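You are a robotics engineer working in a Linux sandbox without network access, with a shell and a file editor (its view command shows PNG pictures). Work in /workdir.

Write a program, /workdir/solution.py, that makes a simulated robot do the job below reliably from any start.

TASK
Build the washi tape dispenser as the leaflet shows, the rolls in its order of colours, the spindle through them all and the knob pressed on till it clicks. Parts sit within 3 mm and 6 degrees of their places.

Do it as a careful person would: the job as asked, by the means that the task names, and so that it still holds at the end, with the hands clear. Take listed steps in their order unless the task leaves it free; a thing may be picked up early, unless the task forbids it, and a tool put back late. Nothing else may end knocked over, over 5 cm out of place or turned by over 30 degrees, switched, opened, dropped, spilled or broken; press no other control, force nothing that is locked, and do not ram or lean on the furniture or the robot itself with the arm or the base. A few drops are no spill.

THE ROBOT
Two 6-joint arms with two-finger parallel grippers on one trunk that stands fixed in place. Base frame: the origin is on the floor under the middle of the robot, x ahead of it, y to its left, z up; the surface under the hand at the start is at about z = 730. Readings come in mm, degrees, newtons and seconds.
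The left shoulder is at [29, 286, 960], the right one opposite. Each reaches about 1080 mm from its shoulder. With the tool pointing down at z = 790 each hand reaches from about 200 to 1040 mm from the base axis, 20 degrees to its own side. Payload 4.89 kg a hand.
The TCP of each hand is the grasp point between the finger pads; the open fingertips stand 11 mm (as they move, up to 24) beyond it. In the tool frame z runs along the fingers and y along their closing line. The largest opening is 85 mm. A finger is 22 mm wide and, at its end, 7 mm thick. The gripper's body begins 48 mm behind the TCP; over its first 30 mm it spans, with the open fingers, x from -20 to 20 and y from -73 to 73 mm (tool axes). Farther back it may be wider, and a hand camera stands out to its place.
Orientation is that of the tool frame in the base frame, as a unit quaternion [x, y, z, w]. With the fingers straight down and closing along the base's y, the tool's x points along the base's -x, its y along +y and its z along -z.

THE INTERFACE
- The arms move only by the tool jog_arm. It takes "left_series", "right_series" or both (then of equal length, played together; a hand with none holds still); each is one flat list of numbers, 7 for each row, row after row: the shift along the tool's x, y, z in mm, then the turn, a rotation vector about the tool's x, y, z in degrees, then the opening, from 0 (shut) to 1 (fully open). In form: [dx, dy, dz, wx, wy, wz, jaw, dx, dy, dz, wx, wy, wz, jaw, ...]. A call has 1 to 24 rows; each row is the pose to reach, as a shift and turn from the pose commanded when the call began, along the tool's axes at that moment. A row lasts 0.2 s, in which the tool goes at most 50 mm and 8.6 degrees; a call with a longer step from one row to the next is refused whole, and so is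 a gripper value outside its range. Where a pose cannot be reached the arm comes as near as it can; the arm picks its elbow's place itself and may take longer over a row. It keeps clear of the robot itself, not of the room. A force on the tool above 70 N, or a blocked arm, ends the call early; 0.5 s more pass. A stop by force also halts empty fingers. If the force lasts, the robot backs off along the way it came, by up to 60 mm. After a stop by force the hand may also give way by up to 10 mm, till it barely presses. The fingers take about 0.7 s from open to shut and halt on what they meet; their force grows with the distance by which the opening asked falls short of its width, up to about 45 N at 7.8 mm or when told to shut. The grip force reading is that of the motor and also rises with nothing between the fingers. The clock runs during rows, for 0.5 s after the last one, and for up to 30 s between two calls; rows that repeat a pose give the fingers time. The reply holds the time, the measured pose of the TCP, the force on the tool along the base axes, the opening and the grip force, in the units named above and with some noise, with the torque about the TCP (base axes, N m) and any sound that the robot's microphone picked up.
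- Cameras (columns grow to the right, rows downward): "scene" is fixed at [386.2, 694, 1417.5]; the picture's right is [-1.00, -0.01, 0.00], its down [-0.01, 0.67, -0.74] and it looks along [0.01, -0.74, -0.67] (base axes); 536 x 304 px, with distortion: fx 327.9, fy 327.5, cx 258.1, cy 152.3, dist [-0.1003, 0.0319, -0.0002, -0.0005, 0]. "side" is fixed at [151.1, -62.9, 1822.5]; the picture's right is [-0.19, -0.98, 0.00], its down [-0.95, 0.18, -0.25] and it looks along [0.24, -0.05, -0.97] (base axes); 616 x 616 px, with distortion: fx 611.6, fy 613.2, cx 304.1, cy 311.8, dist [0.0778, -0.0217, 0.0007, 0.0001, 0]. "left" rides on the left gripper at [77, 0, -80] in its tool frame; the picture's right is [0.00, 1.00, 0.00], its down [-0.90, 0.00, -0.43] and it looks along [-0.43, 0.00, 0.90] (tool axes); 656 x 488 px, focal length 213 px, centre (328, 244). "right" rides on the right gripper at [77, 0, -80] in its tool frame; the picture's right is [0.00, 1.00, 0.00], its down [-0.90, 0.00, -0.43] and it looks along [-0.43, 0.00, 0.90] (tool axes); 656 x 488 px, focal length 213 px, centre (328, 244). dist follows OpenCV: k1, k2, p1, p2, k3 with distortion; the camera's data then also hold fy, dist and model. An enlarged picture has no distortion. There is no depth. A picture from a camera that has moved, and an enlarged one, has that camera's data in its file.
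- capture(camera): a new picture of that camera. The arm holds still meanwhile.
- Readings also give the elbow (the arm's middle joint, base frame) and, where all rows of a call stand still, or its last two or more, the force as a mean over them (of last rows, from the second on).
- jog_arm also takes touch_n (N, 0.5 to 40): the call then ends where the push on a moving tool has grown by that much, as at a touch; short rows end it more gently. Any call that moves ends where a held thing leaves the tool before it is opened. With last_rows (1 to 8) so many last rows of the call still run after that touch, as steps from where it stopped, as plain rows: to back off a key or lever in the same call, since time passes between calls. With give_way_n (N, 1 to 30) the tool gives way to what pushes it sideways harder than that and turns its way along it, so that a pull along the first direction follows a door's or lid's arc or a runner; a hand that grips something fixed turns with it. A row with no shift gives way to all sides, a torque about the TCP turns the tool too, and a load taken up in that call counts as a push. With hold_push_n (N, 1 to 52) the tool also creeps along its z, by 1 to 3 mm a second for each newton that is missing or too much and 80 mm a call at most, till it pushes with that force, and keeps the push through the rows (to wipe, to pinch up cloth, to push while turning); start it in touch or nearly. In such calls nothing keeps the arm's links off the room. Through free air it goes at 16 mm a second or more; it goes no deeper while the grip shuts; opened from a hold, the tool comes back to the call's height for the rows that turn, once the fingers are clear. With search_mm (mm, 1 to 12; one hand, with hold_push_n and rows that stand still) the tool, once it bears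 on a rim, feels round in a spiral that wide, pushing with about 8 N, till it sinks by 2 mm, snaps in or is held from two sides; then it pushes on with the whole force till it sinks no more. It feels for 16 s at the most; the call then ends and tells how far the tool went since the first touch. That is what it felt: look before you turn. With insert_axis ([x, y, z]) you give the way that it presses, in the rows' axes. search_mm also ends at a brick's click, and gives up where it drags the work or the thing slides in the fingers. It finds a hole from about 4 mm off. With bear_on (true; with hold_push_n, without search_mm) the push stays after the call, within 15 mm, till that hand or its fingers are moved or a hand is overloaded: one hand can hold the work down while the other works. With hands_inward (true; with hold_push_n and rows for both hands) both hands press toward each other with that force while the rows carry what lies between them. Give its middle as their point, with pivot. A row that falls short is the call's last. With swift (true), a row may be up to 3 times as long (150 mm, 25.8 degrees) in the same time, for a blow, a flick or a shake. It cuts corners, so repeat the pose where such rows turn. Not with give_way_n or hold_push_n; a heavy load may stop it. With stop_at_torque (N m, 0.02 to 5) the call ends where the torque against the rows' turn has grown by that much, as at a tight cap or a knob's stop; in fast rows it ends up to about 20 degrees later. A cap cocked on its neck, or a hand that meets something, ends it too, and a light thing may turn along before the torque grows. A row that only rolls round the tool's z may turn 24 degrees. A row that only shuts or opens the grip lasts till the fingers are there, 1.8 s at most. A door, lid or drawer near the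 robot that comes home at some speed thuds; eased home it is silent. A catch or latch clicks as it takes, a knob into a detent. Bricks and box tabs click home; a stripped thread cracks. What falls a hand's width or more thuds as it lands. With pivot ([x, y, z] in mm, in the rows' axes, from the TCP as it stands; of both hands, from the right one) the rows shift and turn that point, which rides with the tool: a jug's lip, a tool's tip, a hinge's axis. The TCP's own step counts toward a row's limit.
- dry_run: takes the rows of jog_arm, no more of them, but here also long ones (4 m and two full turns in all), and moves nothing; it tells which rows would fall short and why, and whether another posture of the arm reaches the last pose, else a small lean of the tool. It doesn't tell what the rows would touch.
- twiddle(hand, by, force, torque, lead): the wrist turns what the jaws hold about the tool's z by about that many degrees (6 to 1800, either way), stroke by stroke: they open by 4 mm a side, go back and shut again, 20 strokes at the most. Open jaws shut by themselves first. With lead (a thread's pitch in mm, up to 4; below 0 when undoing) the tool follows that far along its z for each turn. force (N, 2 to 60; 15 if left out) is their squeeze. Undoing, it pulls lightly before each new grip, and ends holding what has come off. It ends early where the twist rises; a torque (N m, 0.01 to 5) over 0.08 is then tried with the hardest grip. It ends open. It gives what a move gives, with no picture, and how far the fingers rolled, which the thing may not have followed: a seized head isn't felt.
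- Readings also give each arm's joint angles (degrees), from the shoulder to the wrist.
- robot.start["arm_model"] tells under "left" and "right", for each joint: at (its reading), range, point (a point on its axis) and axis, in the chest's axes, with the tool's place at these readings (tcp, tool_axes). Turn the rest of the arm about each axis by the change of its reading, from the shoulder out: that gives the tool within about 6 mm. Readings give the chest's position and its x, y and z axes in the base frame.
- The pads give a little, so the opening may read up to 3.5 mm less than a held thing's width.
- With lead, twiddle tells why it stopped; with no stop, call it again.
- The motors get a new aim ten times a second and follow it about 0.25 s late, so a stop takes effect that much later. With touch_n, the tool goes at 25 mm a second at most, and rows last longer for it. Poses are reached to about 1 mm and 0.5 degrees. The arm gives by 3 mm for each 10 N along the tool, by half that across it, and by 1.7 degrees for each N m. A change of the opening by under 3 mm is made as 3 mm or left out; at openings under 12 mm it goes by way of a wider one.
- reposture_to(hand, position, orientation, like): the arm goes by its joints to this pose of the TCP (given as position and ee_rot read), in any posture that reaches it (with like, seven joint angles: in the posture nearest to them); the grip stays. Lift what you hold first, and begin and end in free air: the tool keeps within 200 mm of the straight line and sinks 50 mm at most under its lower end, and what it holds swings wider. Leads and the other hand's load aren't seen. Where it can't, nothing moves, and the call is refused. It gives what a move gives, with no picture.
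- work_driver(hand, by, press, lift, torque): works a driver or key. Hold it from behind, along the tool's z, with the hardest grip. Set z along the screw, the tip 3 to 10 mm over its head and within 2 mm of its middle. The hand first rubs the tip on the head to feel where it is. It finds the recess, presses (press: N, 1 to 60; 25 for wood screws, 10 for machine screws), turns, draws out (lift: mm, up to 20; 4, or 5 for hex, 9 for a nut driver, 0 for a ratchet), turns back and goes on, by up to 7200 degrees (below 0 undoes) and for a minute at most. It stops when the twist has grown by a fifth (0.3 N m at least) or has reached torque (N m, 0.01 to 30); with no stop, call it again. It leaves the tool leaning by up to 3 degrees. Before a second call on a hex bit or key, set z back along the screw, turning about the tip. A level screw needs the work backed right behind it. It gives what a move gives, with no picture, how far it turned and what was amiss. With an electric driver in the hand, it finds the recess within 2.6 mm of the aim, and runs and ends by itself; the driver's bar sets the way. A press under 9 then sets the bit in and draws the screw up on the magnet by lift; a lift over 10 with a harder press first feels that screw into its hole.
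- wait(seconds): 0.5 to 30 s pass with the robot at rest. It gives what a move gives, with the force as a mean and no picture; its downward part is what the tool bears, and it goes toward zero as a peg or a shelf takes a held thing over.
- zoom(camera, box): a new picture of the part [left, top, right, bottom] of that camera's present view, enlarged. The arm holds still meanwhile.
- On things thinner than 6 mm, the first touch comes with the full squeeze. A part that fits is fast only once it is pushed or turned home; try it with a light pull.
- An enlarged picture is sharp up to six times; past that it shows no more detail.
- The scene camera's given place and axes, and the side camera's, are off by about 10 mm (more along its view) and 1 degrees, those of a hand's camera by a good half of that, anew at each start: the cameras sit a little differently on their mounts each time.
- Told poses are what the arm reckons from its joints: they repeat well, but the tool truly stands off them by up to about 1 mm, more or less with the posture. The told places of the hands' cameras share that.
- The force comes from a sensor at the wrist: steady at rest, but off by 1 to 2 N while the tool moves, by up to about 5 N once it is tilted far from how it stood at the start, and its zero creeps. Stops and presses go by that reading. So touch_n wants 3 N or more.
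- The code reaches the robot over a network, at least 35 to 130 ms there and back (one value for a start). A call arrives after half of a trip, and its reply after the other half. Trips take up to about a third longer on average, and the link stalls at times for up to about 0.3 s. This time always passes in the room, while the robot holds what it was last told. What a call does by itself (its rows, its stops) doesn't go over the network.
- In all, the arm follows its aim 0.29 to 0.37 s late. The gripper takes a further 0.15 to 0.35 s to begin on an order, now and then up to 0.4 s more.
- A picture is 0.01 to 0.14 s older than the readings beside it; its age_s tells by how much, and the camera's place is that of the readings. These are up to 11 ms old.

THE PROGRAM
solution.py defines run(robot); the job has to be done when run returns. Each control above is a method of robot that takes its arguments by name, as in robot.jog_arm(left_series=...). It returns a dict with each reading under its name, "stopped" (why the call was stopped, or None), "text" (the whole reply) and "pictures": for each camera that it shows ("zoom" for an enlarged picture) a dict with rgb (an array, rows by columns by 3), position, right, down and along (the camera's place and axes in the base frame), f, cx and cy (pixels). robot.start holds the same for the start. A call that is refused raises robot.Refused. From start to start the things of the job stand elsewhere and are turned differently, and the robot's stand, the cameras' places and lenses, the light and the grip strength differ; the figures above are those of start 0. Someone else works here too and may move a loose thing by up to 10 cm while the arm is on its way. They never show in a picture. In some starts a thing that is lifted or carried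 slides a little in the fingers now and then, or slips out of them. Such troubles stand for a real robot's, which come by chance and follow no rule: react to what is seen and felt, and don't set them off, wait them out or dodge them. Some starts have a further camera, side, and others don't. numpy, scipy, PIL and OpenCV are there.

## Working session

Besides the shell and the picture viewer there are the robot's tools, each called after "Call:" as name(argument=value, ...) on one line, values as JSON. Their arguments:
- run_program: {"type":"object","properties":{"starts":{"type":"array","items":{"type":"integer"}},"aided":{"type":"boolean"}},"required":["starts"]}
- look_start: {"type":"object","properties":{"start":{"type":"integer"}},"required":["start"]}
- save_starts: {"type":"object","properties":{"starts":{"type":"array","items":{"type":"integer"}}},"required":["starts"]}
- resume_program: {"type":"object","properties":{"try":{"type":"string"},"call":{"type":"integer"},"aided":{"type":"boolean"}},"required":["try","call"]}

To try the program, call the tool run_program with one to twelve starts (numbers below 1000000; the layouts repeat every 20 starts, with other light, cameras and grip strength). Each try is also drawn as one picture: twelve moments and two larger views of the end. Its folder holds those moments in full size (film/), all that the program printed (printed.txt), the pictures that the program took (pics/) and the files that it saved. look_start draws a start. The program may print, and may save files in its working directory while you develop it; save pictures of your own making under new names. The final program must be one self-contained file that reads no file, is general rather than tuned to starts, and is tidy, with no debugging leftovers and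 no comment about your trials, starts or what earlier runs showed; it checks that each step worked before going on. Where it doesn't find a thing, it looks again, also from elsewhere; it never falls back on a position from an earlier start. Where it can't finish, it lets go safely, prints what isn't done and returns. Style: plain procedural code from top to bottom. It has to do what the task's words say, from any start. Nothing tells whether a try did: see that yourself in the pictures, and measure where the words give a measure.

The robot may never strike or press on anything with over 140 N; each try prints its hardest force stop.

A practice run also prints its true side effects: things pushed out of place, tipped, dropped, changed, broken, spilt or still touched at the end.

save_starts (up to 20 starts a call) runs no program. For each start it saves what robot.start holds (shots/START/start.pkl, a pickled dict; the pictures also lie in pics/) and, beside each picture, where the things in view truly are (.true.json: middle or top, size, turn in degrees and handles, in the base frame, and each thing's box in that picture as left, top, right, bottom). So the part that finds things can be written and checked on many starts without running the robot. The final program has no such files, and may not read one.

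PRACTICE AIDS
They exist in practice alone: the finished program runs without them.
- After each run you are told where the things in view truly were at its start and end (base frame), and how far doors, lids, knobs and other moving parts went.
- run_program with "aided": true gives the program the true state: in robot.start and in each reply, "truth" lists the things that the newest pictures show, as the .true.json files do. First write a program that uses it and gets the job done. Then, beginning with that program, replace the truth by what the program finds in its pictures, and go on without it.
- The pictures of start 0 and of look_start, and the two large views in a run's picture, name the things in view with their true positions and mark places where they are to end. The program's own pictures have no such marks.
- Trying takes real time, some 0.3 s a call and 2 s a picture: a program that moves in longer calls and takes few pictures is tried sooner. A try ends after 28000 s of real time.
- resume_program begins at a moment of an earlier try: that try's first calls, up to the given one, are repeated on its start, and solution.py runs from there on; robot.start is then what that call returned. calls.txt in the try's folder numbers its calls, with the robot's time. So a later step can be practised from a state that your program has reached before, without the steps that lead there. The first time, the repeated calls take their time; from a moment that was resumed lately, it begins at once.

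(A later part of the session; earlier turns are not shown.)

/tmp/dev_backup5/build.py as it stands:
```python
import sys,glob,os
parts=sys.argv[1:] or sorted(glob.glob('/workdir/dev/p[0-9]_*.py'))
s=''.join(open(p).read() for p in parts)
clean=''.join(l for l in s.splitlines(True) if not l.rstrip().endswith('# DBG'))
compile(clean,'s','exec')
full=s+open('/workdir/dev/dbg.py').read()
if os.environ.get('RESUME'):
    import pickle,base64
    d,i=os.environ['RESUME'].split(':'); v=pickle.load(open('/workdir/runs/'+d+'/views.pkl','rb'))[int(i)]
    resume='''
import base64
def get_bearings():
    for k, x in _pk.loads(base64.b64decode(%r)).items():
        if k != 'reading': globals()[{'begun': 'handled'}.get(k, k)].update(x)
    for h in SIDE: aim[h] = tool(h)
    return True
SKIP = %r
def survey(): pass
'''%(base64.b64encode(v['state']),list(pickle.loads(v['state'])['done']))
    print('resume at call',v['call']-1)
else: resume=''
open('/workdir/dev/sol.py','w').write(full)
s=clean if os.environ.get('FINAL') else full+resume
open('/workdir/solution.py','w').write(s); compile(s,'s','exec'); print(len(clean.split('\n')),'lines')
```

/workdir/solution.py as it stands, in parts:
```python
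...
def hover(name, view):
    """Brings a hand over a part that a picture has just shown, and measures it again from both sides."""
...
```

```bash
cd /workdir; cat dev/p8_build.py
```

```text
# ---------------------------------------------------------------- building


def is_seated(name, view):
    """Whether a part lies in its place, as far as a picture can tell. A bar is judged by both its ends.

    Nothing can lie below its seat, so what seems to is taken to be nearer along the line of sight.
    """
    pose = aligned(name, where[name], seat(name))
    marks = [[0, y, 0] for y in ((-80, 80) if kind(name) == 'rail' else (0,))]
    offsets, sight = carry(pose, marks) - carry(seat(name), marks), view['pose'][:3, 3] - pose[:3, 3]
    offsets -= np.minimum(offsets[:, 2:], 0) * sight / sight[2]
    turned = 0 if kind(name) == 'rail' else length(untwist(inverse(seat(name)) @ pose)[3:])
    if name in handled: print('  seated?', name, offsets.round(1).tolist(), round(turned, 1))  # DBG
    return near_seat(name, pose) and length(offsets * [1, 1, 0.7]).max() < 3.5 and turned < 7


def measure_base(view, with_cheeks):
    """Corrects the place of the base, which has some play on the board. The bars have to go by the cheeks on it."""
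    shape = SHAPES['frame' if with_cheeks else 'base']
    blockers = [thing for thing in others('base') if not (with_cheeks and thing[0] is SHAPES['cheek'])]
    level = shift(*where['base'][:2, 3], MAT_Z) @ turn('z', heading(where['base'][:3, 0]))
    fits = [fit([view], shape, level, [1.5, 1.5, 1, 0.15, 0.15, 0.7], reaches, blockers) for reaches in (NARROW, WIDE[2:])]
    where['base'] = max(fits, key=lambda pose: agreement(view, shape, pose, blockers))
    print('  base', untwist(inverse(where['board']) @ where['base']).round(1), '%.2f' % agreement(view, shape, where['base'], blockers))  # DBG


def aim_at_seat(hand, attitude):
    """Measures the held part and the base in one picture. Gives the tool pose that seats the part."""
    name, _ = load[hand]
    measure_base(check_load(hand, around(seat(name)[:3, 3] - 20 * UP, 55)), kind(name) == 'rail')
    return tool_for(hand, seat(name), attitude)


def has_sunk(hand):
    """Whether the held part is down in its seat."""
    name, grip = load[hand]
    return (tool(hand) @ grip - seat(name))[2, 3] < 2.5


def lower_in(hand, yaws, above, slack, aside=0.0, step=0.6):
    """Lowers the held part into its seat. Where it lands on the rim, the hand feels round for the way in."""
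    name, _ = load[hand]
    make_room(hand)
    options = [tool_for(hand, seat(name), down(yaw)) for yaw in yaws]
    options.sort(key=lambda pose: effort(hand, pose) - 30 * min(3, clearance(carry(pose, hand_points(45))[None])[0]))
    if not any(travel(hand, raised(goal, above), then=[goal]) for goal in options):
        raise Trouble('the %s arm cannot reach the place of the %s' % (hand, name))
    attitude = aim[hand]
    for nudge in either_way(0, step, 2 * step, 3 * step):
        goal = shift(y=aside + nudge) @ aim_at_seat(hand, attitude)
        move(hand, raised(goal, above))
        any(feel(hand, raised(goal, height), stride=3) for height in (24, 14, -4))
        print('  lower', name, nudge, (tool(hand) - goal)[:3, 3].round(1), force(hand))  # DBG
        if kind(name) == 'cheek' and not has_sunk(hand) and tool(hand)[2, 3] < goal[2, 3] + 14:
            play({hand: [aim[hand]] * 2}, hold_push_n=8, search_mm=3, insert_axis=list(-aim[hand][2, :3]))
            aim[hand] = placed(aim[hand], tool(hand)[:3, 3])
            print('  searched', name, (tool(hand) - goal)[:3, 3].round(1), force(hand))  # DBG
        if has_sunk(hand):
            release(hand, slack)
            move(hand, raised(aim[hand], above), 10)
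            return
        move(hand, raised(goal, above), 10)
    raise Trouble('the %s does not go into its place' % name)


def fit_cheek(hand):
    hand = hand_over(hand) if reading[hand + '_width'] > 20 else hand
    lower_in(hand, [0], 35, 10)


def fit_roll(hand):
    slant = 90 - abs(90 - tilt_of(load[hand][1]))
    if 33 < slant < 70:
        set_down(hand)
    else:
        hand = hand_over(hand) if slant < 45 else hand
        lower_in(hand, [-90 * SIDE[hand]], 55, 9, aside=-0.45 * SIDE[hand])


def fit_rail(hand):
    """A bar fits the notches only with its narrow side across them. The opening tells which side is held."""
    (name, grip), width = load[hand], reading[hand + '_width']
    print('  bar width', reading[hand + '_width'])  # DBG
    if width > 12.6 or abs(grip[0, 3]) > 56:
        return set_down(hand)
    across = grip[:3, 2 if width > 11 else 0]
    load[hand] = name, placed(swing(across, [0, np.copysign(1, across[1]), 0]) @ grip, grip[:3, 3])
    if width > 11:
        hand_over(hand)
    else:
        lower_in(hand, [-90, 90], 40, 4.5, step=1.0)


def fingertip(hand, point):
    """The tool pose in which the edge of the shut fingertips meets a point at the dispenser's end."""
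    return shift(*point) @ down(90 * SIDE[hand], 15) @ shift(-11, 0, -25)


def reach_in(hand, point, distance):
    """Brings a hand's shut fingers to some distance outside a point at the dispenser's end."""
    opening[hand] = 0
    go(hand, fingertip(hand, point + [0, distance * SIDE[hand], 0]), then=[fingertip(hand, point)])
    unloaded[hand] = force(hand)


def back_off(hand):
    move(hand, shift(y=20 * SIDE[hand]) @ aim[hand], 10)


def head_at_home():
    return carry(seat('spindle'), [0, 0, -93])


def push_spindle():
    """Pushes the spindle toward home, and leaves the right hand's shut fingers against its head. Tells how short it is."""
    short = feel('right', fingertip('right', head_at_home()), touch=8, stride=3)
    print('  pushed', round(short, 1), force('right'), force('left'), reading['right_position'], reading['left_position'])  # DBG
    where['spindle'] = seat('spindle') @ shift(z=-short)
    return short


def push_with_end_raised():
    """Raises the spindle's far end to the left cheek's hole by the last roll, and pushes again."""
    grasp = aligned(ROLLS[0], seat(ROLLS[0]), down(-90) @ inverse(RIM_GRIP)) @ RIM_GRIP
    opening['left'] = 52
    go('left', raised(grasp, 45), then=[grasp])
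    if feel('left', grasp, touch=5) < 3:
        set_jaws('left', squeeze_for(ROLLS[0]))
        move('left', raised(grasp, 3.2))
        push_spindle()
        move('left', grasp)
        set_jaws('left', 52)
    move('left', raised(grasp, 45), 10)


def send_home():
    """Pushes the spindle's end through the left cheek, while the left hand keeps that from tipping."""
    brow = carry(seat('left cheek'), [0, 4, 19])
    reach_in('right', head_at_home(), 18 + max(0, (seat('spindle') - where['spindle'])[1, 3]))
    reach_in('left', brow, 25)
    feel('left', fingertip('left', brow), touch=6, stride=3)
    if push_spindle() > 2.5:
        back_off('right')
        back_off('left')
        push_with_end_raised()
    else:
        back_off('left')
    back_off('right')


def fit_spindle(hand):
    """Feeds the spindle through the right cheek and the rolls as far as the fingers allow, then sends it home."""
    make_room(hand)
    attitude = down(-90, 30)
    go(hand, tool_for(hand, seat('spindle') @ shift(z=-182), attitude))
    goal = aim_at_seat(hand, attitude)
    outside, fed = (shift(*seat('spindle')[:3, 2] * -distance) @ goal for distance in (182, 42))
    back = outside
    for x, z in ((0, 1), (0, 2.5), (0, -0.5), (1.5, 1), (-1.5, 1), (0, 4), (0, -2)):
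        feel(hand, shift(x, 0, z) @ back, touch=8)
        short = feel(hand, shift(x, 0, z) @ fed, touch=6)
        print('  fed', x, z, round(short, 1), force(hand))  # DBG
        if short < 3:
            break
        back = shift(*seat('spindle')[:3, 2] * -(short + 8)) @ fed
    else:
        if feel(hand, back, touch=8) + feel(hand, outside, touch=8) < 3:
            raise Trouble('the spindle does not go in')
    release(hand, 14)
    move(hand, aim[hand] @ shift(z=-50), 15)
    send_home()


def press_together():
    """Presses the knob on between both hands, in steps and evenly from both sides, until it clicks."""
    pushes = dict(left=0.0, right=0.0)
    for _ in range(30):
        if heard or max(pushes.values()) > 55:
            break
        paths = {}
        for hand in SIDE:
            axes, more = aim[hand][:3, :3], np.clip(4 + 0.7 * (pushes[OTHER[hand]] - pushes[hand]), -2, 6)
            paths[hand] = [shift(*axes @ (COMPLIANCE * axes[1] * -SIDE[hand] * more)) @ aim[hand]] * 2
        play(paths)
        pushes = {hand: (force(hand) - unloaded[hand])[1] * SIDE[hand] for hand in SIDE}
        print('   press %.1f %.1f' % tuple(pushes.values()), reading['left_position'], reading['right_position'], heard)  # DBG
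    play({hand: [placed(aim[hand], tool(hand)[:3, 3])] * 2 for hand in SIDE})


def shows_hole(view, pose):
    """Whether the knob's face that ought to be plain has the hole in it."""
    spots = np.vstack([np.c_[ring(radius), np.full(48, 8)] for radius in (1, 3, 5, 7, 9)])
    light = sample(view['image'], project(view, carry(pose, spots))).sum(-1)
    print('  hole?', np.percentile(light, [10, 50, 90]).round(2))  # DBG
    return np.percentile(light, 10) < 0.52 * np.percentile(light, 90)


def fit_knob(hand):
    """Slides the knob onto the spindle's peg and presses it on, with the right hand backing the spindle."""
    if shows_hole(check_load(hand), tool(hand) @ load[hand][1]):
        load[hand] = 'knob', load[hand][1] @ turn('x', 180)
        return set_down(hand)
    attitude, outside = down(90, 60), shift(y=16)
    heard.clear()
    reach_in('right', head_at_home(), 18)
    go(hand, shift(0, 25, 0) @ tool_for(hand, seat('knob'), attitude), then=[tool_for(hand, seat('knob'), attitude)])
    for x, z in ((0, 0), (0, 1.5), (0, -1.5), (1.5, 0), (-1.5, 0), (0, 3), (0, -3)):
        if push_spindle() > 3:
            break
        goal = shift(x, 0, z) @ aim_at_seat(hand, attitude)
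        move(hand, outside @ goal)
        unloaded[hand] = force(hand)
        feel(hand, shift(y=-2) @ goal, stride=1.5)
        short = (tool(hand) - goal + fingertip('right', head_at_home()) - tool('right'))[1, 3]
        print('  knob on', x, z, round(short, 1), (tool(hand) - goal)[:3, 3].round(1), force(hand))  # DBG
        if short < 5:
            press_together()
            release(hand, 12)
            move(hand, aim[hand] @ shift(z=-45), 10)
            return back_off('right')
        move(hand, outside @ goal, 5)
    back_off('right')
    raise Trouble('the knob does not go onto the peg')


def press_knob():
    """Presses a knob that sits loose on the peg, with the shut fingers of both hands."""
    face = carry(seat('knob'), [0, 0, 8])
    reach_in('right', head_at_home(), 25)
    push_spindle()
    reach_in('left', face, 25)
    feel('left', fingertip('left', face - [0, 3, 0]), stride=2)
    press_together()
    for hand in SIDE:
        back_off(hand)


FITTERS = {'cheek': fit_cheek, 'roll': fit_roll, 'spindle': fit_spindle, 'knob': fit_knob, 'rail': fit_rail}


def put_right(names):
    """Looks over parts that were built in, and goes back to those that have been disturbed since."""
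    middle = on_board(z=AXIS_HEIGHT)
    view = photo(look_down(hands_for(names[-1], middle), middle, 200), around(middle, 100, 20))
    shares = {name: painted(view, shape_of(name), seat(name), others(name)) for name in names}
    print('  review', {name: round(float(share), 2) for name, share in shares.items()})  # DBG
    return all(build_in(name) for name in names if shares[name] < (0.6 if kind(name) == 'rail' else 0.3))


def advance(name):
    """Does the next thing that a part needs. Tells whether it was seen to be in its place."""
    if not load:
        threaded = name in where and near_seat(name, where[name])
        if name == 'spindle' and not threaded and not put_right(ORDER[:ORDER.index(name)]):
            raise Trouble('the cheeks and rolls are not ready for the spindle')
        view = locate(name)
        if is_seated(name, view) and (name != 'knob' or heard):
            return True
        if name == 'spindle' and near_seat(name, where[name]):
            send_home()
        elif name == 'knob' and near_seat(name, where[name]):
            press_knob()
        else:
            hand = hover(name, view)
            if is_seated(name, view) and name != 'knob':
                return True
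            take(hand, name)
    for hand in list(load):
        if load[hand][0] != name or name in ('spindle', 'knob') and hand != usual_hand(name):
            set_down(hand)
        else:
            FITTERS[kind(name)](hand)
    return False


def attempt(step, *arguments):
    """Runs a step and gives its result; where it runs into trouble, says so and gives None."""
    try:
        return step(*arguments)
    except (Trouble, robot.Refused) as trouble:
        print('%.0f s: %s' % (reading['time'], trouble))


def regain_bearings():
    """Finds the board anew, in case it has been shifted with all that lies on it."""
    old = where['board']
    get_bearings()
    where.update({name: where['board'] @ inverse(old) @ where[name] for name in ORDER if name in where})


def build_in(name):
    """Works at a part until it is seen in its place. One that stays in the hand through troubles is taken anew."""
    if name in globals().get('SKIP', ()) and name in done: return SKIP.remove(name) or True  # DBG
    done.discard(name)
    troubles = 0
    for _ in range(14):
        if reading['time'] > TIME_LIMIT:
            break
        outcome = attempt(advance, name)
        if outcome:
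            done.add(name)
            return True
        troubles = troubles + 1 if outcome is None else 0
        if troubles > 1 and load:
            attempt(set_down, next(iter(load)))
        if troubles == 4 and not load:
            attempt(regain_bearings)
    return False


def run(interface):
    global robot
    robot = interface
    reading.update(robot.start)
    if any(attempt(get_bearings) for _ in range(2)):
        attempt(survey)
        if all(build_in(name) for name in ORDER):
            attempt(put_right, ORDER[ORDER.index('spindle'):])
        for hand in list(load):
            attempt(set_down, hand)
        for hand in list(load):
            attempt(lay_down, hand, raised(aim[hand], TABLE_Z - aim[hand][2, 3]))
        for hand in SIDE:
            attempt(park, hand)
    left_to_do = [name for name in ORDER if name not in done]
    print('Not done: ' + ', '.join(left_to_do) if left_to_do else 'The dispenser is built.')
    print('end', reading['time'])  # DBG
```

```bash
cd /workdir
python3 dev/build.py; grep -n "FAULTS\|RESUME" solution.py | head
```

```text
1660 lines
1685:FAULTS, SEED = {}, 0
1699:                if s.drops.count(part) < 1 and s.rng.random() < FAULTS.get(kind(part), 0):
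```

Call:
run_program(starts=[63,73,78,66,64,62,60,61,67,69,75,79])

```text
start 63: the program ran to its end; ended at 745 s after 502 calls; force stops 0; side effects: none; picture: runs/026_start63/film.png
truly, at the start (base frame, mm): white cheek middle [370.0, 50.0, 766.0], turned 0.0 degrees; white cheek middle [290.0, 50.0, 766.0], turned 0.0 degrees; pink washi roll middle [232.0, -513.0, 745.0], turned -144.0 degrees; orange washi roll middle [229.0, -31.0, 745.0], turned 47.0 degrees; yellow washi roll middle [522.0, -324.0, 745.0], turned 173.0 degrees; green washi roll middle [308.0, -358.0, 745.0], turned -166.0 degrees; teal washi roll middle [318.0, -581.0, 743.0], turned -13.0 degrees; blue washi roll middle [425.0, -496.0, 745.0], turned 99.0 degrees; purple washi roll middle [255.0, -228.0, 745.0], turned -125.0 degrees; wooden spindle middle [495.0, -166.0, 756.0], turned -87.0 degrees; gold front bar middle [343.0, 224.0, 744.0], turned -19.0 degrees; wooden back rail middle [517.0, 161.0, 744.0], turned 110.0 degrees; red end knob middle [241.0, -109.0, 746.0], turned 92.0 degrees; dispenser leaflet middle [712.0, -129.0, 863.0], turned -88.0 degrees; red ribbon reel middle [500.0, -670.0, 739.0], turned -90.0 degrees; green project board middle [385.0, -170.0, 738.0], turned -90.0 degrees
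truly, at the end (base frame, mm): white cheek middle [365.0, -246.0, 774.0], turned 90.0 degrees; white cheek middle [365.0, -94.0, 774.0], turned 90.0 degrees; pink washi roll middle [366.0, -111.0, 779.0], turned 180.0 degrees; orange washi roll middle [365.0, -131.0, 779.0], turned 0.0 degrees; yellow washi roll middle [365.0, -150.0, 779.0], turned 180.0 degrees; green washi roll middle [365.0, -169.0, 779.0], turned 180.0 degrees; teal washi roll middle [365.0, -189.0, 779.0], turned 0.0 degrees; blue washi roll middle [365.0, -208.0, 779.0], turned 180.0 degrees; purple washi roll middle [365.0, -227.0, 779.0], turned 180.0 degrees; wooden spindle middle [365.0, -173.0, 779.0], turned 180.0 degrees; gold front bar middle [332.0, -170.0, 792.0], turned -90.0 degrees; wooden back rail middle [398.0, -170.0, 792.0], turned -90.0 degrees; red end knob middle [365.0, -80.0, 779.0], turned 180.0 degrees; shut purple tin middle [500.0, 330.0, 740.0], turned -78.0 degrees; red ribbon reel middle [500.0, -670.0, 739.0], turned -90.0 degrees; blue ribbon reel middle [595.0, -665.0, 739.0], turned -90.0 degrees
The dispenser is built.
end 745.0

start 73: the program ran to its end; ended at 335 s after 247 calls; force stops 0; side effects: none; picture: runs/026_start73/film.png
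truly, at the start (base frame, mm): white cheek middle [720.0, 150.0, 766.0], turned 0.0 degrees; white cheek middle [640.0, 150.0, 766.0], turned 0.0 degrees; pink washi roll middle [813.0, -360.0, 745.0], turned 78.0 degrees; orange washi roll middle [733.0, -358.0, 745.0], turned 115.0 degrees; yellow washi roll middle [623.0, -128.0, 745.0], turned 155.0 degrees; green washi roll middle [812.0, -453.0, 745.0], turned -151.0 degrees; teal washi roll middle [657.0, -244.0, 745.0], turned 63.0 degrees; blue washi roll middle [722.0, -426.0, 745.0], turned -1.0 degrees; purple washi roll middle [874.0, -374.0, 745.0], turned -93.0 degrees; wooden spindle middle [845.0, -66.0, 756.0], turned -84.0 degrees; gold front bar middle [805.0, 175.0, 751.0], turned -90.0 degrees; wooden back rail middle [873.0, 243.0, 750.0], turned 63.0 degrees; red end knob middle [635.0, 342.0, 743.0], turned 175.0 degrees; shut purple tin middle [850.0, 430.0, 740.0], turned -78.0 degrees; dispenser base middle [715.0, -70.0, 752.0], turned -90.0 degrees; green project board middle [735.0, -70.0, 738.0], turned -90.0 degrees
truly, at the end (base frame, mm): white cheek middle [720.0, 150.0, 766.0], turned 0.0 degrees; white cheek middle [640.0, 150.0, 766.0], turned 0.0 degrees; pink washi roll middle [813.0, -360.0, 745.0], turned 78.0 degrees; orange washi roll middle [733.0, -358.0, 745.0], turned 115.0 degrees; yellow washi roll middle [623.0, -128.0, 745.0], turned 155.0 degrees; green washi roll middle [812.0, -453.0, 745.0], turned -151.0 degrees; teal washi roll middle [657.0, -244.0, 745.0], turned 63.0 degrees; blue washi roll middle [722.0, -426.0, 745.0], turned -1.0 degrees; purple washi roll middle [874.0, -374.0, 745.0], turned -93.0 degrees; wooden spindle middle [845.0,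 -66.0, 756.0], turned -84.0 degrees; gold front bar middle [805.0, 175.0, 751.0], turned -90.0 degrees; wooden back rail middle [873.0, 243.0, 750.0], turned 63.0 degrees; red end knob middle [635.0, 342.0, 743.0], turned 175.0 degrees; shut purple tin middle [850.0, 430.0, 740.0], turned -78.0 degrees; red ribbon reel middle [850.0, -570.0, 739.0], turned -90.0 degrees; white ribbon reel middle [902.0, -632.0, 739.0], turned -90.0 degrees
99 s: no hand can get at the left cheek
101 s: no hand can get at the left cheek
116 s: the fingers did not get hold of the left cheek
130 s: the fingers did not get hold of the left cheek
202 s: the fingers did not get hold of the left cheek
217 s: the fingers did not get hold of the left cheek
231 s: the fingers did not get hold of the left cheek
246 s: the fingers did not get hold of the left cheek
259 s: the fingers did not get hold of the left cheek
274 s: the fingers did not get hold of the left cheek
288 s: the fingers did not get hold of the left cheek
302 s: the fingers did not get hold of the left cheek
316 s: the fingers did not get hold of the left cheek
331 s: the fingers did not get hold of the left cheek
Not done: left cheek, right cheek, pink, orange, yellow, green, teal, blue, purple, spindle, knob, rail, bar
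end 334.6

start 78: the program ran to its end; ended at 771 s after 503 calls; force stops 0; side effects: none; picture: runs/026_start78/film.png
truly, at the start (base frame, mm): white cheek middle [470.0, 100.0, 766.0], turned 0.0 degrees; white cheek middle [390.0, 100.0, 766.0], turned 0.0 degrees; pink washi roll middle [541.0, -274.0, 745.0], turned 142.0 degrees; orange washi roll middle [326.0, -13.0, 745.0], turned 19.0 degrees; yellow washi roll middle [529.0, -493.0, 745.0], turned 23.0 degrees; green washi roll middle [318.0, -392.0, 744.0], turned -128.0 degrees; teal washi roll middle [627.0, -306.0, 745.0], turned 55.0 degrees; blue washi roll middle [459.0, -525.0, 744.0], turned -164.0 degrees; purple washi roll middle [432.0, -337.0, 745.0], turned -156.0 degrees; wooden spindle middle [595.0, -116.0, 756.0], turned -87.0 degrees; gold front bar middle [523.0, 256.0, 744.0], turned -88.0 degrees; wooden back rail middle [638.0, 164.0, 746.0], turned -12.0 degrees; red end knob middle [571.0, 95.0, 746.0], turned -35.0 degrees; shut green tin middle [707.0, 375.0, 740.0], turned -85.0 degrees; shut purple tin middle [600.0, 380.0, 740.0], turned -78.0 degrees; dispenser leaflet middle [810.0, -135.0, 863.0], turned -91.0 degrees
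truly, at the end (base frame, mm): white cheek middle [465.0, -196.0, 774.0], turned 90.0 degrees; white cheek middle [465.0, -44.0, 774.0], turned 90.0 degrees; pink washi roll middle [465.0, -62.0, 779.0], turned -180.0 degrees; orange washi roll middle [465.0, -81.0, 779.0], turned 0.0 degrees; yellow washi roll middle [465.0, -100.0, 779.0], turned 0.0 degrees; green washi roll middle [465.0, -119.0, 779.0], turned -180.0 degrees; teal washi roll middle [465.0, -139.0, 779.0], turned 0.0 degrees; blue washi roll middle [465.0, -158.0, 779.0], turned 0.0 degrees; purple washi roll middle [465.0, -178.0, 779.0], turned -180.0 degrees; wooden spindle middle [465.0, -123.0, 779.0], turned -180.0 degrees; gold front bar middle [432.0, -120.0, 792.0], turned -90.0 degrees; wooden back rail middle [498.0, -120.0, 792.0], turned -90.0 degrees; red end knob middle [465.0, -31.0, 779.0], turned -180.0 degrees; shut purple tin middle [600.0, 380.0, 740.0], turned -78.0 degrees; red ribbon reel middle [600.0, -620.0, 739.0], turned -90.0 degrees; blue ribbon reel middle [695.0, -615.0, 739.0], turned -90.0 degrees
The dispenser is built.
end 771.0

start 66: the program ran to its end; ended at 781 s after 512 calls; force stops 0; side effects: none; picture: runs/026_start66/film.png
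truly, at the start (base frame, mm): white cheek middle [720.0, 250.0, 766.0], turned 0.0 degrees; white cheek middle [640.0, 250.0, 766.0], turned 0.0 degrees; pink washi roll middle [885.0, -282.0, 745.0], turned 0.0 degrees; orange washi roll middle [587.0, 125.0, 745.0], turned -170.0 degrees; yellow washi roll middle [799.0, -113.0, 745.0], turned -104.0 degrees; green washi roll middle [617.0, -65.0, 745.0], turned -174.0 degrees; teal washi roll middle [589.0, -375.0, 744.0], turned 152.0 degrees; blue washi roll middle [755.0, -339.0, 745.0], turned -32.0 degrees; purple washi roll middle [666.0, -352.0, 745.0], turned 101.0 degrees; wooden spindle middle [845.0, 34.0, 756.0], turned -85.0 degrees; gold front bar middle [805.0, 275.0, 751.0], turned -90.0 degrees; wooden back rail middle [770.0, 421.0, 744.0], turned 13.0 degrees; red end knob middle [600.0, 55.0, 746.0], turned -128.0 degrees; red ribbon reel middle [850.0, -470.0, 739.0], turned -90.0 degrees; dispenser base middle [715.0, 30.0, 752.0], turned -90.0 degrees; green project board middle [735.0, 30.0, 738.0], turned -90.0 degrees
truly, at the end (base frame, mm): white cheek middle [715.0, -46.0, 774.0], turned 90.0 degrees; white cheek middle [715.0, 107.0, 774.0], turned 90.0 degrees; pink washi roll middle [715.0, 88.0, 779.0], turned -180.0 degrees; orange washi roll middle [715.0, 69.0, 779.0], turned -180.0 degrees; yellow washi roll middle [715.0, 50.0, 779.0], turned -180.0 degrees; green washi roll middle [715.0, 30.0, 779.0], turned -180.0 degrees; teal washi roll middle [715.0, 10.0, 779.0], turned 0.0 degrees; blue washi roll middle [715.0, -8.0, 779.0], turned 0.0 degrees; purple washi roll middle [715.0, -27.0, 779.0], turned -180.0 degrees; wooden spindle middle [715.0, 27.0, 779.0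], turned -180.0 degrees; gold front bar middle [682.0, 30.0, 792.0], turned -90.0 degrees; wooden back rail middle [748.0, 30.0, 792.0], turned -90.0 degrees; red end knob middle [715.0, 119.0, 779.0], turned 0.0 degrees; shut purple tin middle [850.0, 530.0, 740.0], turned -78.0 degrees; red ribbon reel middle [850.0, -470.0, 739.0], turned -90.0 degrees; white ribbon reel middle [902.0, -532.0, 739.0], turned -90.0 degrees
390 s: the teal is no longer where it was
The dispenser is built.
end 780.5

start 64: the program ran to its end; ended at 763 s after 502 calls; force stops 0; side effects: none; picture: runs/026_start64/film.png
truly, at the start (base frame, mm): white cheek middle [470.0, 200.0, 766.0], turned 0.0 degrees; white cheek middle [390.0, 200.0, 766.0], turned 0.0 degrees; pink washi roll middle [351.0, -391.0, 745.0], turned 80.0 degrees; orange washi roll middle [483.0, -185.0, 745.0], turned 97.0 degrees; yellow washi roll middle [382.0, -214.0, 745.0], turned 41.0 degrees; green washi roll middle [611.0, -186.0, 745.0], turned -13.0 degrees; teal washi roll middle [315.0, 32.0, 743.0], turned -17.0 degrees; blue washi roll middle [574.0, -360.0, 745.0], turned -158.0 degrees; purple washi roll middle [314.0, -317.0, 743.0], turned -40.0 degrees; wooden spindle middle [595.0, -16.0, 756.0], turned -49.0 degrees; gold front bar middle [524.0, 219.0, 744.0], turned 95.0 degrees; wooden back rail middle [577.0, 347.0, 746.0], turned 93.0 degrees; red end knob middle [595.0, 149.0, 746.0], turned 174.0 degrees; shut green tin middle [707.0, 475.0, 740.0], turned -85.0 degrees; shut purple tin middle [600.0, 480.0, 740.0], turned -78.0 degrees; shut orange tin middle [658.0, 542.0, 740.0], turned -110.0 degrees
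truly, at the end (base frame, mm): white cheek middle [465.0, -96.0, 774.0], turned 90.0 degrees; white cheek middle [466.0, 56.0, 774.0], turned 90.0 degrees; pink washi roll middle [465.0, 39.0, 779.0], turned 0.0 degrees; orange washi roll middle [465.0, 19.0, 779.0], turned 0.0 degrees; yellow washi roll middle [465.0, 0.0, 779.0], turned 0.0 degrees; green washi roll middle [465.0, -20.0, 779.0], turned 0.0 degrees; teal washi roll middle [466.0, -39.0, 779.0], turned 0.0 degrees; blue washi roll middle [466.0, -59.0, 779.0], turned -180.0 degrees; purple washi roll middle [466.0, -78.0, 779.0], turned 0.0 degrees; wooden spindle middle [465.0, -23.0, 779.0], turned 180.0 degrees; gold front bar middle [432.0, -20.0, 792.0], turned 90.0 degrees; wooden back rail middle [498.0, -19.0, 792.0], turned 90.0 degrees; red end knob middle [466.0, 69.0, 779.0], turned 180.0 degrees; shut purple tin middle [600.0, 480.0, 740.0], turned -78.0 degrees; red ribbon reel middle [600.0, -520.0, 739.0], turned -90.0 degrees; blue ribbon reel middle [695.0, -515.0, 739.0], turned -90.0 degrees
The dispenser is built.
end 762.5

start 62: the program ran to its end; ended at 755 s after 504 calls; force stops 0; side effects: none; picture: runs/026_start62/film.png
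truly, at the start (base frame, mm): white cheek middle [520.0, 250.0, 766.0], turned 0.0 degrees; white cheek middle [440.0, 250.0, 766.0], turned 0.0 degrees; pink washi roll middle [404.0, -18.0, 745.0], turned 49.0 degrees; orange washi roll middle [626.0, -362.0, 745.0], turned -39.0 degrees; yellow washi roll middle [541.0, -180.0, 745.0], turned -130.0 degrees; green washi roll middle [537.0, -115.0, 745.0], turned 2.0 degrees; teal washi roll middle [572.0, -286.0, 745.0], turned -99.0 degrees; blue washi roll middle [662.0, -104.0, 745.0], turned 2.0 degrees; purple washi roll middle [364.0, -160.0, 743.0], turned -151.0 degrees; wooden spindle middle [645.0, 34.0, 756.0], turned -88.0 degrees; gold front bar middle [544.0, 443.0, 739.0], turned 177.0 degrees; wooden back rail middle [669.0, 368.0, 748.0], turned -96.0 degrees; red end knob middle [395.0, 354.0, 746.0], turned 23.0 degrees; dispenser base middle [515.0, 30.0, 752.0], turned -90.0 degrees; green project board middle [535.0, 30.0, 738.0], turned -90.0 degrees; red ribbon reel middle [650.0, -470.0, 739.0], turned -90.0 degrees
truly, at the end (base frame, mm): white cheek middle [515.0, -47.0, 774.0], turned 90.0 degrees; white cheek middle [515.0, 106.0, 774.0], turned 90.0 degrees; pink washi roll middle [515.0, 88.0, 779.0], turned 0.0 degrees; orange washi roll middle [515.0, 69.0, 779.0], turned 0.0 degrees; yellow washi roll middle [515.0, 49.0, 779.0], turned -180.0 degrees; green washi roll middle [515.0, 30.0, 779.0], turned 0.0 degrees; teal washi roll middle [515.0, 11.0, 779.0], turned -180.0 degrees; blue washi roll middle [515.0, -9.0, 779.0], turned 0.0 degrees; purple washi roll middle [515.0, -28.0, 779.0], turned -180.0 degrees; wooden spindle middle [515.0, 26.0, 779.0], turned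 0.0 degrees; gold front bar middle [481.0, 29.0, 792.0], turned 90.0 degrees; wooden back rail middle [548.0, 30.0, 792.0], turned -90.0 degrees; red end knob middle [515.0, 118.0, 779.0], turned 0.0 degrees; shut purple tin middle [650.0, 530.0, 740.0], turned -78.0 degrees; red ribbon reel middle [650.0, -470.0, 739.0], turned -90.0 degrees; white ribbon reel middle [702.0, -532.0, 739.0], turned -90.0 degrees
717 s: the fingers did not get hold of the bar
The dispenser is built.
end 754.8

start 60: the program ran to its end; ended at 841 s after 552 calls; force stops 0; side effects: none; picture: runs/026_start60/film.png
truly, at the start (base frame, mm): white cheek middle [370.0, 100.0, 766.0], turned 0.0 degrees; white cheek middle [290.0, 100.0, 766.0], turned 0.0 degrees; pink washi roll middle [222.0, -333.0, 745.0], turned 62.0 degrees; orange washi roll middle [330.0, -347.0, 745.0], turned -132.0 degrees; yellow washi roll middle [267.0, -491.0, 745.0], turned 124.0 degrees; green washi roll middle [408.0, -489.0, 745.0], turned 144.0 degrees; teal washi roll middle [522.0, -363.0, 745.0], turned -1.0 degrees; blue washi roll middle [398.0, -284.0, 745.0], turned 2.0 degrees; purple washi roll middle [238.0, -405.0, 745.0], turned 24.0 degrees; wooden spindle middle [495.0, -116.0, 756.0], turned -81.0 degrees; gold front bar middle [250.0, 258.0, 744.0], turned -117.0 degrees; wooden back rail middle [505.0, 125.0, 751.0], turned -90.0 degrees; red end knob middle [368.0, 275.0, 746.0], turned 122.0 degrees; dispenser leaflet middle [714.0, -77.0, 863.0], turned -75.0 degrees; red ribbon reel middle [500.0, -620.0, 739.0], turned -90.0 degrees; green project board middle [385.0, -120.0, 738.0], turned -90.0 degrees
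truly, at the end (base frame, mm): white cheek middle [365.0, -196.0, 774.0], turned 90.0 degrees; white cheek middle [365.0, -44.0, 774.0], turned 90.0 degrees; pink washi roll middle [365.0, -61.0, 779.0], turned 0.0 degrees; orange washi roll middle [365.0, -81.0, 779.0], turned -180.0 degrees; yellow washi roll middle [365.0, -100.0, 779.0], turned -180.0 degrees; green washi roll middle [365.0, -120.0, 779.0], turned -180.0 degrees; teal washi roll middle [365.0, -139.0, 779.0], turned 0.0 degrees; blue washi roll middle [365.0, -159.0, 779.0], turned 0.0 degrees; purple washi roll middle [365.0, -178.0, 779.0], turned 0.0 degrees; wooden spindle middle [365.0, -124.0, 779.0], turned 180.0 degrees; gold front bar middle [332.0, -120.0, 792.0], turned 90.0 degrees; wooden back rail middle [398.0, -121.0, 792.0], turned 90.0 degrees; red end knob middle [365.0, -32.0, 779.0], turned 0.0 degrees; shut purple tin middle [500.0, 380.0, 740.0], turned -78.0 degrees; red ribbon reel middle [500.0, -620.0, 739.0], turned -90.0 degrees; blue ribbon reel middle [595.0, -615.0, 739.0], turned -90.0 degrees
372 s: the fingers did not get hold of the green
773 s: the bar slipped out of the fingers
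The dispenser is built.
end 841.0

start 61: the program ran to its end; ended at 792 s after 547 calls; force stops 0; side effects: none; picture: runs/026_start61/film.png
truly, at the start (base frame, mm): white cheek middle [820.0, 250.0, 766.0], turned 0.0 degrees; white cheek middle [740.0, 250.0, 766.0], turned 0.0 degrees; pink washi roll middle [710.0, 56.0, 745.0], turned 5.0 degrees; orange washi roll middle [666.0, -325.0, 743.0], turned 116.0 degrees; yellow washi roll middle [870.0, -363.0, 745.0], turned 102.0 degrees; green washi roll middle [726.0, -19.0, 745.0], turned 15.0 degrees; teal washi roll middle [763.0, -121.0, 745.0], turned 131.0 degrees; blue washi roll middle [668.0, -134.0, 744.0], turned -9.0 degrees; purple washi roll middle [893.0, -288.0, 745.0], turned -7.0 degrees; wooden spindle middle [945.0, 34.0, 756.0], turned -86.0 degrees; gold front bar middle [938.0, 229.0, 751.0], turned 125.0 degrees; wooden back rail middle [773.0, 417.0, 744.0], turned -98.0 degrees; red end knob middle [681.0, 126.0, 746.0], turned 161.0 degrees; dispenser base middle [815.0, 30.0, 752.0], turned -90.0 degrees; green project board middle [835.0, 30.0, 738.0], turned -90.0 degrees
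truly, at the end (base frame, mm): white cheek middle [815.0, -46.0, 774.0], turned -90.0 degrees; white cheek middle [815.0, 107.0, 774.0], turned 90.0 degrees; pink washi roll middle [816.0, 89.0, 779.0], turned 0.0 degrees; orange washi roll middle [816.0, 70.0, 779.0], turned -180.0 degrees; yellow washi roll middle [816.0, 50.0, 779.0], turned -180.0 degrees; green washi roll middle [816.0, 30.0, 779.0], turned 0.0 degrees; teal washi roll middle [816.0, 11.0, 779.0], turned -180.0 degrees; blue washi roll middle [816.0, -9.0, 779.0], turned 0.0 degrees; purple washi roll middle [816.0, -28.0, 779.0], turned 0.0 degrees; wooden spindle middle [816.0, 27.0, 779.0], turned 0.0 degrees; gold front bar middle [782.0, 32.0, 792.0], turned 90.0 degrees; wooden back rail middle [849.0, 30.0, 792.0], turned -90.0 degrees; red end knob middle [816.0, 119.0, 779.0], turned 180.0 degrees; shut purple tin middle [950.0, 530.0, 740.0], turned -78.0 degrees; red ribbon reel middle [950.0, -470.0, 739.0], turned -90.0 degrees; white ribbon reel middle [1002.0, -532.0, 739.0], turned -90.0 degrees
The dispenser is built.
end 791.8

start 67: the program ran to its end; ended at 758 s after 515 calls; force stops 0; side effects: none; picture: runs/026_start67/film.png
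truly, at the start (base frame, mm): white cheek middle [720.0, 250.0, 766.0], turned 0.0 degrees; white cheek middle [640.0, 250.0, 766.0], turned 0.0 degrees; pink washi roll middle [803.0, -170.0, 745.0], turned -112.0 degrees; orange washi roll middle [717.0, -351.0, 745.0], turned 3.0 degrees; yellow washi roll middle [573.0, -361.0, 743.0], turned -46.0 degrees; green washi roll middle [901.0, -236.0, 744.0], turned -71.0 degrees; teal washi roll middle [606.0, -280.0, 745.0], turned -111.0 degrees; blue washi roll middle [832.0, -320.0, 745.0], turned -168.0 degrees; purple washi roll middle [609.0, -181.0, 745.0], turned 88.0 degrees; wooden spindle middle [845.0, 34.0, 756.0], turned -82.0 degrees; gold front bar middle [603.0, 265.0, 744.0], turned -87.0 degrees; wooden back rail middle [888.0, 360.0, 746.0], turned 33.0 degrees; red end knob middle [588.0, 388.0, 746.0], turned -70.0 degrees; dispenser base middle [715.0, 30.0, 752.0], turned -90.0 degrees; green project board middle [735.0, 30.0, 738.0], turned -90.0 degrees; red ribbon reel middle [850.0, -470.0, 739.0], turned -90.0 degrees
truly, at the end (base frame, mm): white cheek middle [715.0, -47.0, 774.0], turned 90.0 degrees; white cheek middle [715.0, 106.0, 774.0], turned 90.0 degrees; pink washi roll middle [715.0, 87.0, 779.0], turned -180.0 degrees; orange washi roll middle [715.0, 68.0, 779.0], turned 0.0 degrees; yellow washi roll middle [715.0, 49.0, 779.0], turned 0.0 degrees; green washi roll middle [715.0, 30.0, 779.0], turned -180.0 degrees; teal washi roll middle [715.0, 10.0, 779.0], turned -180.0 degrees; blue washi roll middle [715.0, -9.0, 779.0], turned -180.0 degrees; purple washi roll middle [715.0, -29.0, 779.0], turned -180.0 degrees; wooden spindle middle [715.0, 26.0, 779.0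], turned -180.0 degrees; gold front bar middle [682.0, 30.0, 792.0], turned -90.0 degrees; wooden back rail middle [748.0, 30.0, 792.0], turned 90.0 degrees; red end knob middle [715.0, 118.0, 779.0], turned 0.0 degrees; shut purple tin middle [850.0, 530.0, 740.0], turned -78.0 degrees; red ribbon reel middle [850.0, -470.0, 739.0], turned -90.0 degrees; white ribbon reel middle [902.0, -532.0, 739.0], turned -90.0 degrees
450 s: the blue slipped out of the fingers
512 s: the purple is no longer where it was
The dispenser is built.
end 758.2

start 69: the program ran to its end; ended at 731 s after 509 calls; force stops 0; side effects: none; picture: runs/026_start69/film.png
truly, at the start (base frame, mm): white cheek middle [370.0, 200.0, 766.0], turned 0.0 degrees; white cheek middle [290.0, 200.0, 766.0], turned 0.0 degrees; pink washi roll middle [340.0, -266.0, 745.0], turned -122.0 degrees; orange washi roll middle [456.0, -181.0, 745.0], turned -78.0 degrees; yellow washi roll middle [231.0, -249.0, 745.0], turned 94.0 degrees; green washi roll middle [300.0, -381.0, 745.0], turned 161.0 degrees; teal washi roll middle [241.0, -142.0, 745.0], turned -60.0 degrees; blue washi roll middle [430.0, -258.0, 745.0], turned 68.0 degrees; purple washi roll middle [397.0, -368.0, 745.0], turned 113.0 degrees; wooden spindle middle [495.0, -16.0, 756.0], turned -84.0 degrees; gold front bar middle [287.0, 302.0, 744.0], turned 175.0 degrees; wooden back rail middle [505.0, 225.0, 751.0], turned -90.0 degrees; red end knob middle [274.0, 110.0, 746.0], turned -124.0 degrees; shut green tin middle [607.0, 475.0, 740.0], turned -85.0 degrees; blue ribbon reel middle [595.0, -515.0, 739.0], turned -90.0 degrees; shut purple tin middle [500.0, 480.0, 740.0], turned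 -78.0 degrees
truly, at the end (base frame, mm): white cheek middle [366.0, -96.0, 774.0], turned 90.0 degrees; white cheek middle [365.0, 56.0, 774.0], turned 90.0 degrees; pink washi roll middle [365.0, 39.0, 779.0], turned -180.0 degrees; orange washi roll middle [365.0, 20.0, 779.0], turned -180.0 degrees; yellow washi roll middle [365.0, 0.0, 779.0], turned 0.0 degrees; green washi roll middle [365.0, -19.0, 779.0], turned -180.0 degrees; teal washi roll middle [365.0, -39.0, 779.0], turned -180.0 degrees; blue washi roll middle [365.0, -59.0, 779.0], turned 0.0 degrees; purple washi roll middle [365.0, -78.0, 779.0], turned -180.0 degrees; wooden spindle middle [365.0, -22.0, 779.0], turned -180.0 degrees; gold front bar middle [332.0, -21.0, 792.0], turned 90.0 degrees; wooden back rail middle [398.0, -19.0, 792.0], turned -90.0 degrees; red end knob middle [365.0, 70.0, 779.0], turned 1.0 degrees; shut purple tin middle [500.0, 480.0, 740.0], turned -78.0 degrees; red ribbon reel middle [500.0, -520.0, 739.0], turned -90.0 degrees; blue ribbon reel middle [595.0, -515.0, 739.0], turned -90.0 degrees
217 s: the orange is no longer where it was
The dispenser is built.
end 731.1

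start 75: the program ran to its end; ended at 772 s after 537 calls; force stops 0; side effects: none; picture: runs/026_start75/film.png
truly, at the start (base frame, mm): white cheek middle [370.0, 100.0, 766.0], turned 0.0 degrees; white cheek middle [290.0, 100.0, 766.0], turned 0.0 degrees; pink washi roll middle [391.0, -459.0, 745.0], turned 179.0 degrees; orange washi roll middle [468.0, -269.0, 745.0], turned 138.0 degrees; yellow washi roll middle [261.0, -470.0, 745.0], turned 144.0 degrees; green washi roll middle [476.0, -390.0, 745.0], turned 104.0 degrees; teal washi roll middle [253.0, -197.0, 745.0], turned 29.0 degrees; blue washi roll middle [306.0, -369.0, 745.0], turned -176.0 degrees; purple washi roll middle [441.0, -526.0, 744.0], turned -56.0 degrees; wooden spindle middle [495.0, -116.0, 756.0], turned -85.0 degrees; gold front bar middle [455.0, 125.0, 751.0], turned -90.0 degrees; wooden back rail middle [505.0, 125.0, 751.0], turned -90.0 degrees; red end knob middle [450.0, 279.0, 746.0], turned 100.0 degrees; dispenser leaflet middle [691.0, -120.0, 863.0], turned -91.0 degrees; dispenser base middle [365.0, -120.0, 752.0], turned -90.0 degrees; shut green tin middle [607.0, 375.0, 740.0], turned -85.0 degrees
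truly, at the end (base frame, mm): white cheek middle [366.0, -196.0, 774.0], turned 90.0 degrees; white cheek middle [365.0, -44.0, 774.0], turned 90.0 degrees; pink washi roll middle [365.0, -62.0, 779.0], turned -180.0 degrees; orange washi roll middle [365.0, -81.0, 779.0], turned -180.0 degrees; yellow washi roll middle [365.0, -100.0, 779.0], turned -180.0 degrees; green washi roll middle [365.0, -120.0, 779.0], turned -180.0 degrees; teal washi roll middle [365.0, -139.0, 779.0], turned 0.0 degrees; blue washi roll middle [365.0, -158.0, 779.0], turned -180.0 degrees; purple washi roll middle [365.0, -177.0, 779.0], turned 0.0 degrees; wooden spindle middle [366.0, -122.0, 779.0], turned -180.0 degrees; gold front bar middle [333.0, -121.0, 792.0], turned -90.0 degrees; wooden back rail middle [399.0, -120.0, 792.0], turned 90.0 degrees; red end knob middle [366.0, -30.0, 779.0], turned 0.0 degrees; shut purple tin middle [500.0, 380.0, 740.0], turned -78.0 degrees; red ribbon reel middle [500.0, -620.0, 739.0], turned -90.0 degrees; blue ribbon reel middle [595.0, -615.0, 739.0], turned -90.0 degrees
128 s: the right cheek slipped out of the fingers
648 s: the knob slipped out of the fingers
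The dispenser is built.
end 772.3

start 79: the program ran to its end; ended at 738 s after 489 calls; force stops 0; side effects: none; picture: runs/026_start79/film.png
truly, at the start (base frame, mm): white cheek middle [670.0, 200.0, 766.0], turned 0.0 degrees; white cheek middle [590.0, 200.0, 766.0], turned 0.0 degrees; pink washi roll middle [560.0, -416.0, 745.0], turned -61.0 degrees; orange washi roll middle [821.0, -352.0, 745.0], turned -155.0 degrees; yellow washi roll middle [561.0, -130.0, 745.0], turned 16.0 degrees; green washi roll middle [832.0, -200.0, 745.0], turned -28.0 degrees; teal washi roll middle [662.0, -285.0, 745.0], turned 42.0 degrees; blue washi roll middle [512.0, -213.0, 742.0], turned 151.0 degrees; purple washi roll middle [546.0, 4.0, 745.0], turned -122.0 degrees; wooden spindle middle [795.0, -16.0, 756.0], turned -87.0 degrees; gold front bar middle [760.0, 235.0, 751.0], turned -80.0 degrees; wooden back rail middle [805.0, 225.0, 751.0], turned -90.0 degrees; red end knob middle [580.0, 376.0, 746.0], turned -118.0 degrees; dispenser base middle [665.0, -20.0, 752.0], turned -90.0 degrees; green project board middle [685.0, -20.0, 738.0], turned -90.0 degrees; red ribbon reel middle [800.0, -520.0, 739.0], turned -90.0 degrees
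truly, at the end (base frame, mm): white cheek middle [665.0, -96.0, 774.0], turned 90.0 degrees; white cheek middle [665.0, 56.0, 774.0], turned 90.0 degrees; pink washi roll middle [665.0, 38.0, 779.0], turned 0.0 degrees; orange washi roll middle [665.0, 18.0, 779.0], turned -180.0 degrees; yellow washi roll middle [665.0, -1.0, 779.0], turned 0.0 degrees; green washi roll middle [665.0, -20.0, 779.0], turned 0.0 degrees; teal washi roll middle [665.0, -39.0, 779.0], turned 0.0 degrees; blue washi roll middle [665.0, -59.0, 779.0], turned -180.0 degrees; purple washi roll middle [665.0, -78.0, 779.0], turned -180.0 degrees; wooden spindle middle [665.0, -23.0, 779.0], turned -180.0 degrees; gold front bar middle [632.0, -20.0, 792.0], turned -90.0 degrees; wooden back rail middle [698.0, -21.0, 792.0], turned -90.0 degrees; red end knob middle [665.0, 69.0, 779.0], turned 0.0 degrees; shut purple tin middle [800.0, 480.0, 740.0], turned -78.0 degrees; red ribbon reel middle [800.0, -520.0, 739.0], turned -90.0 degrees; white ribbon reel middle [852.0, -582.0, 739.0], turned -90.0 degrees
The dispenser is built.
end 738.1
```

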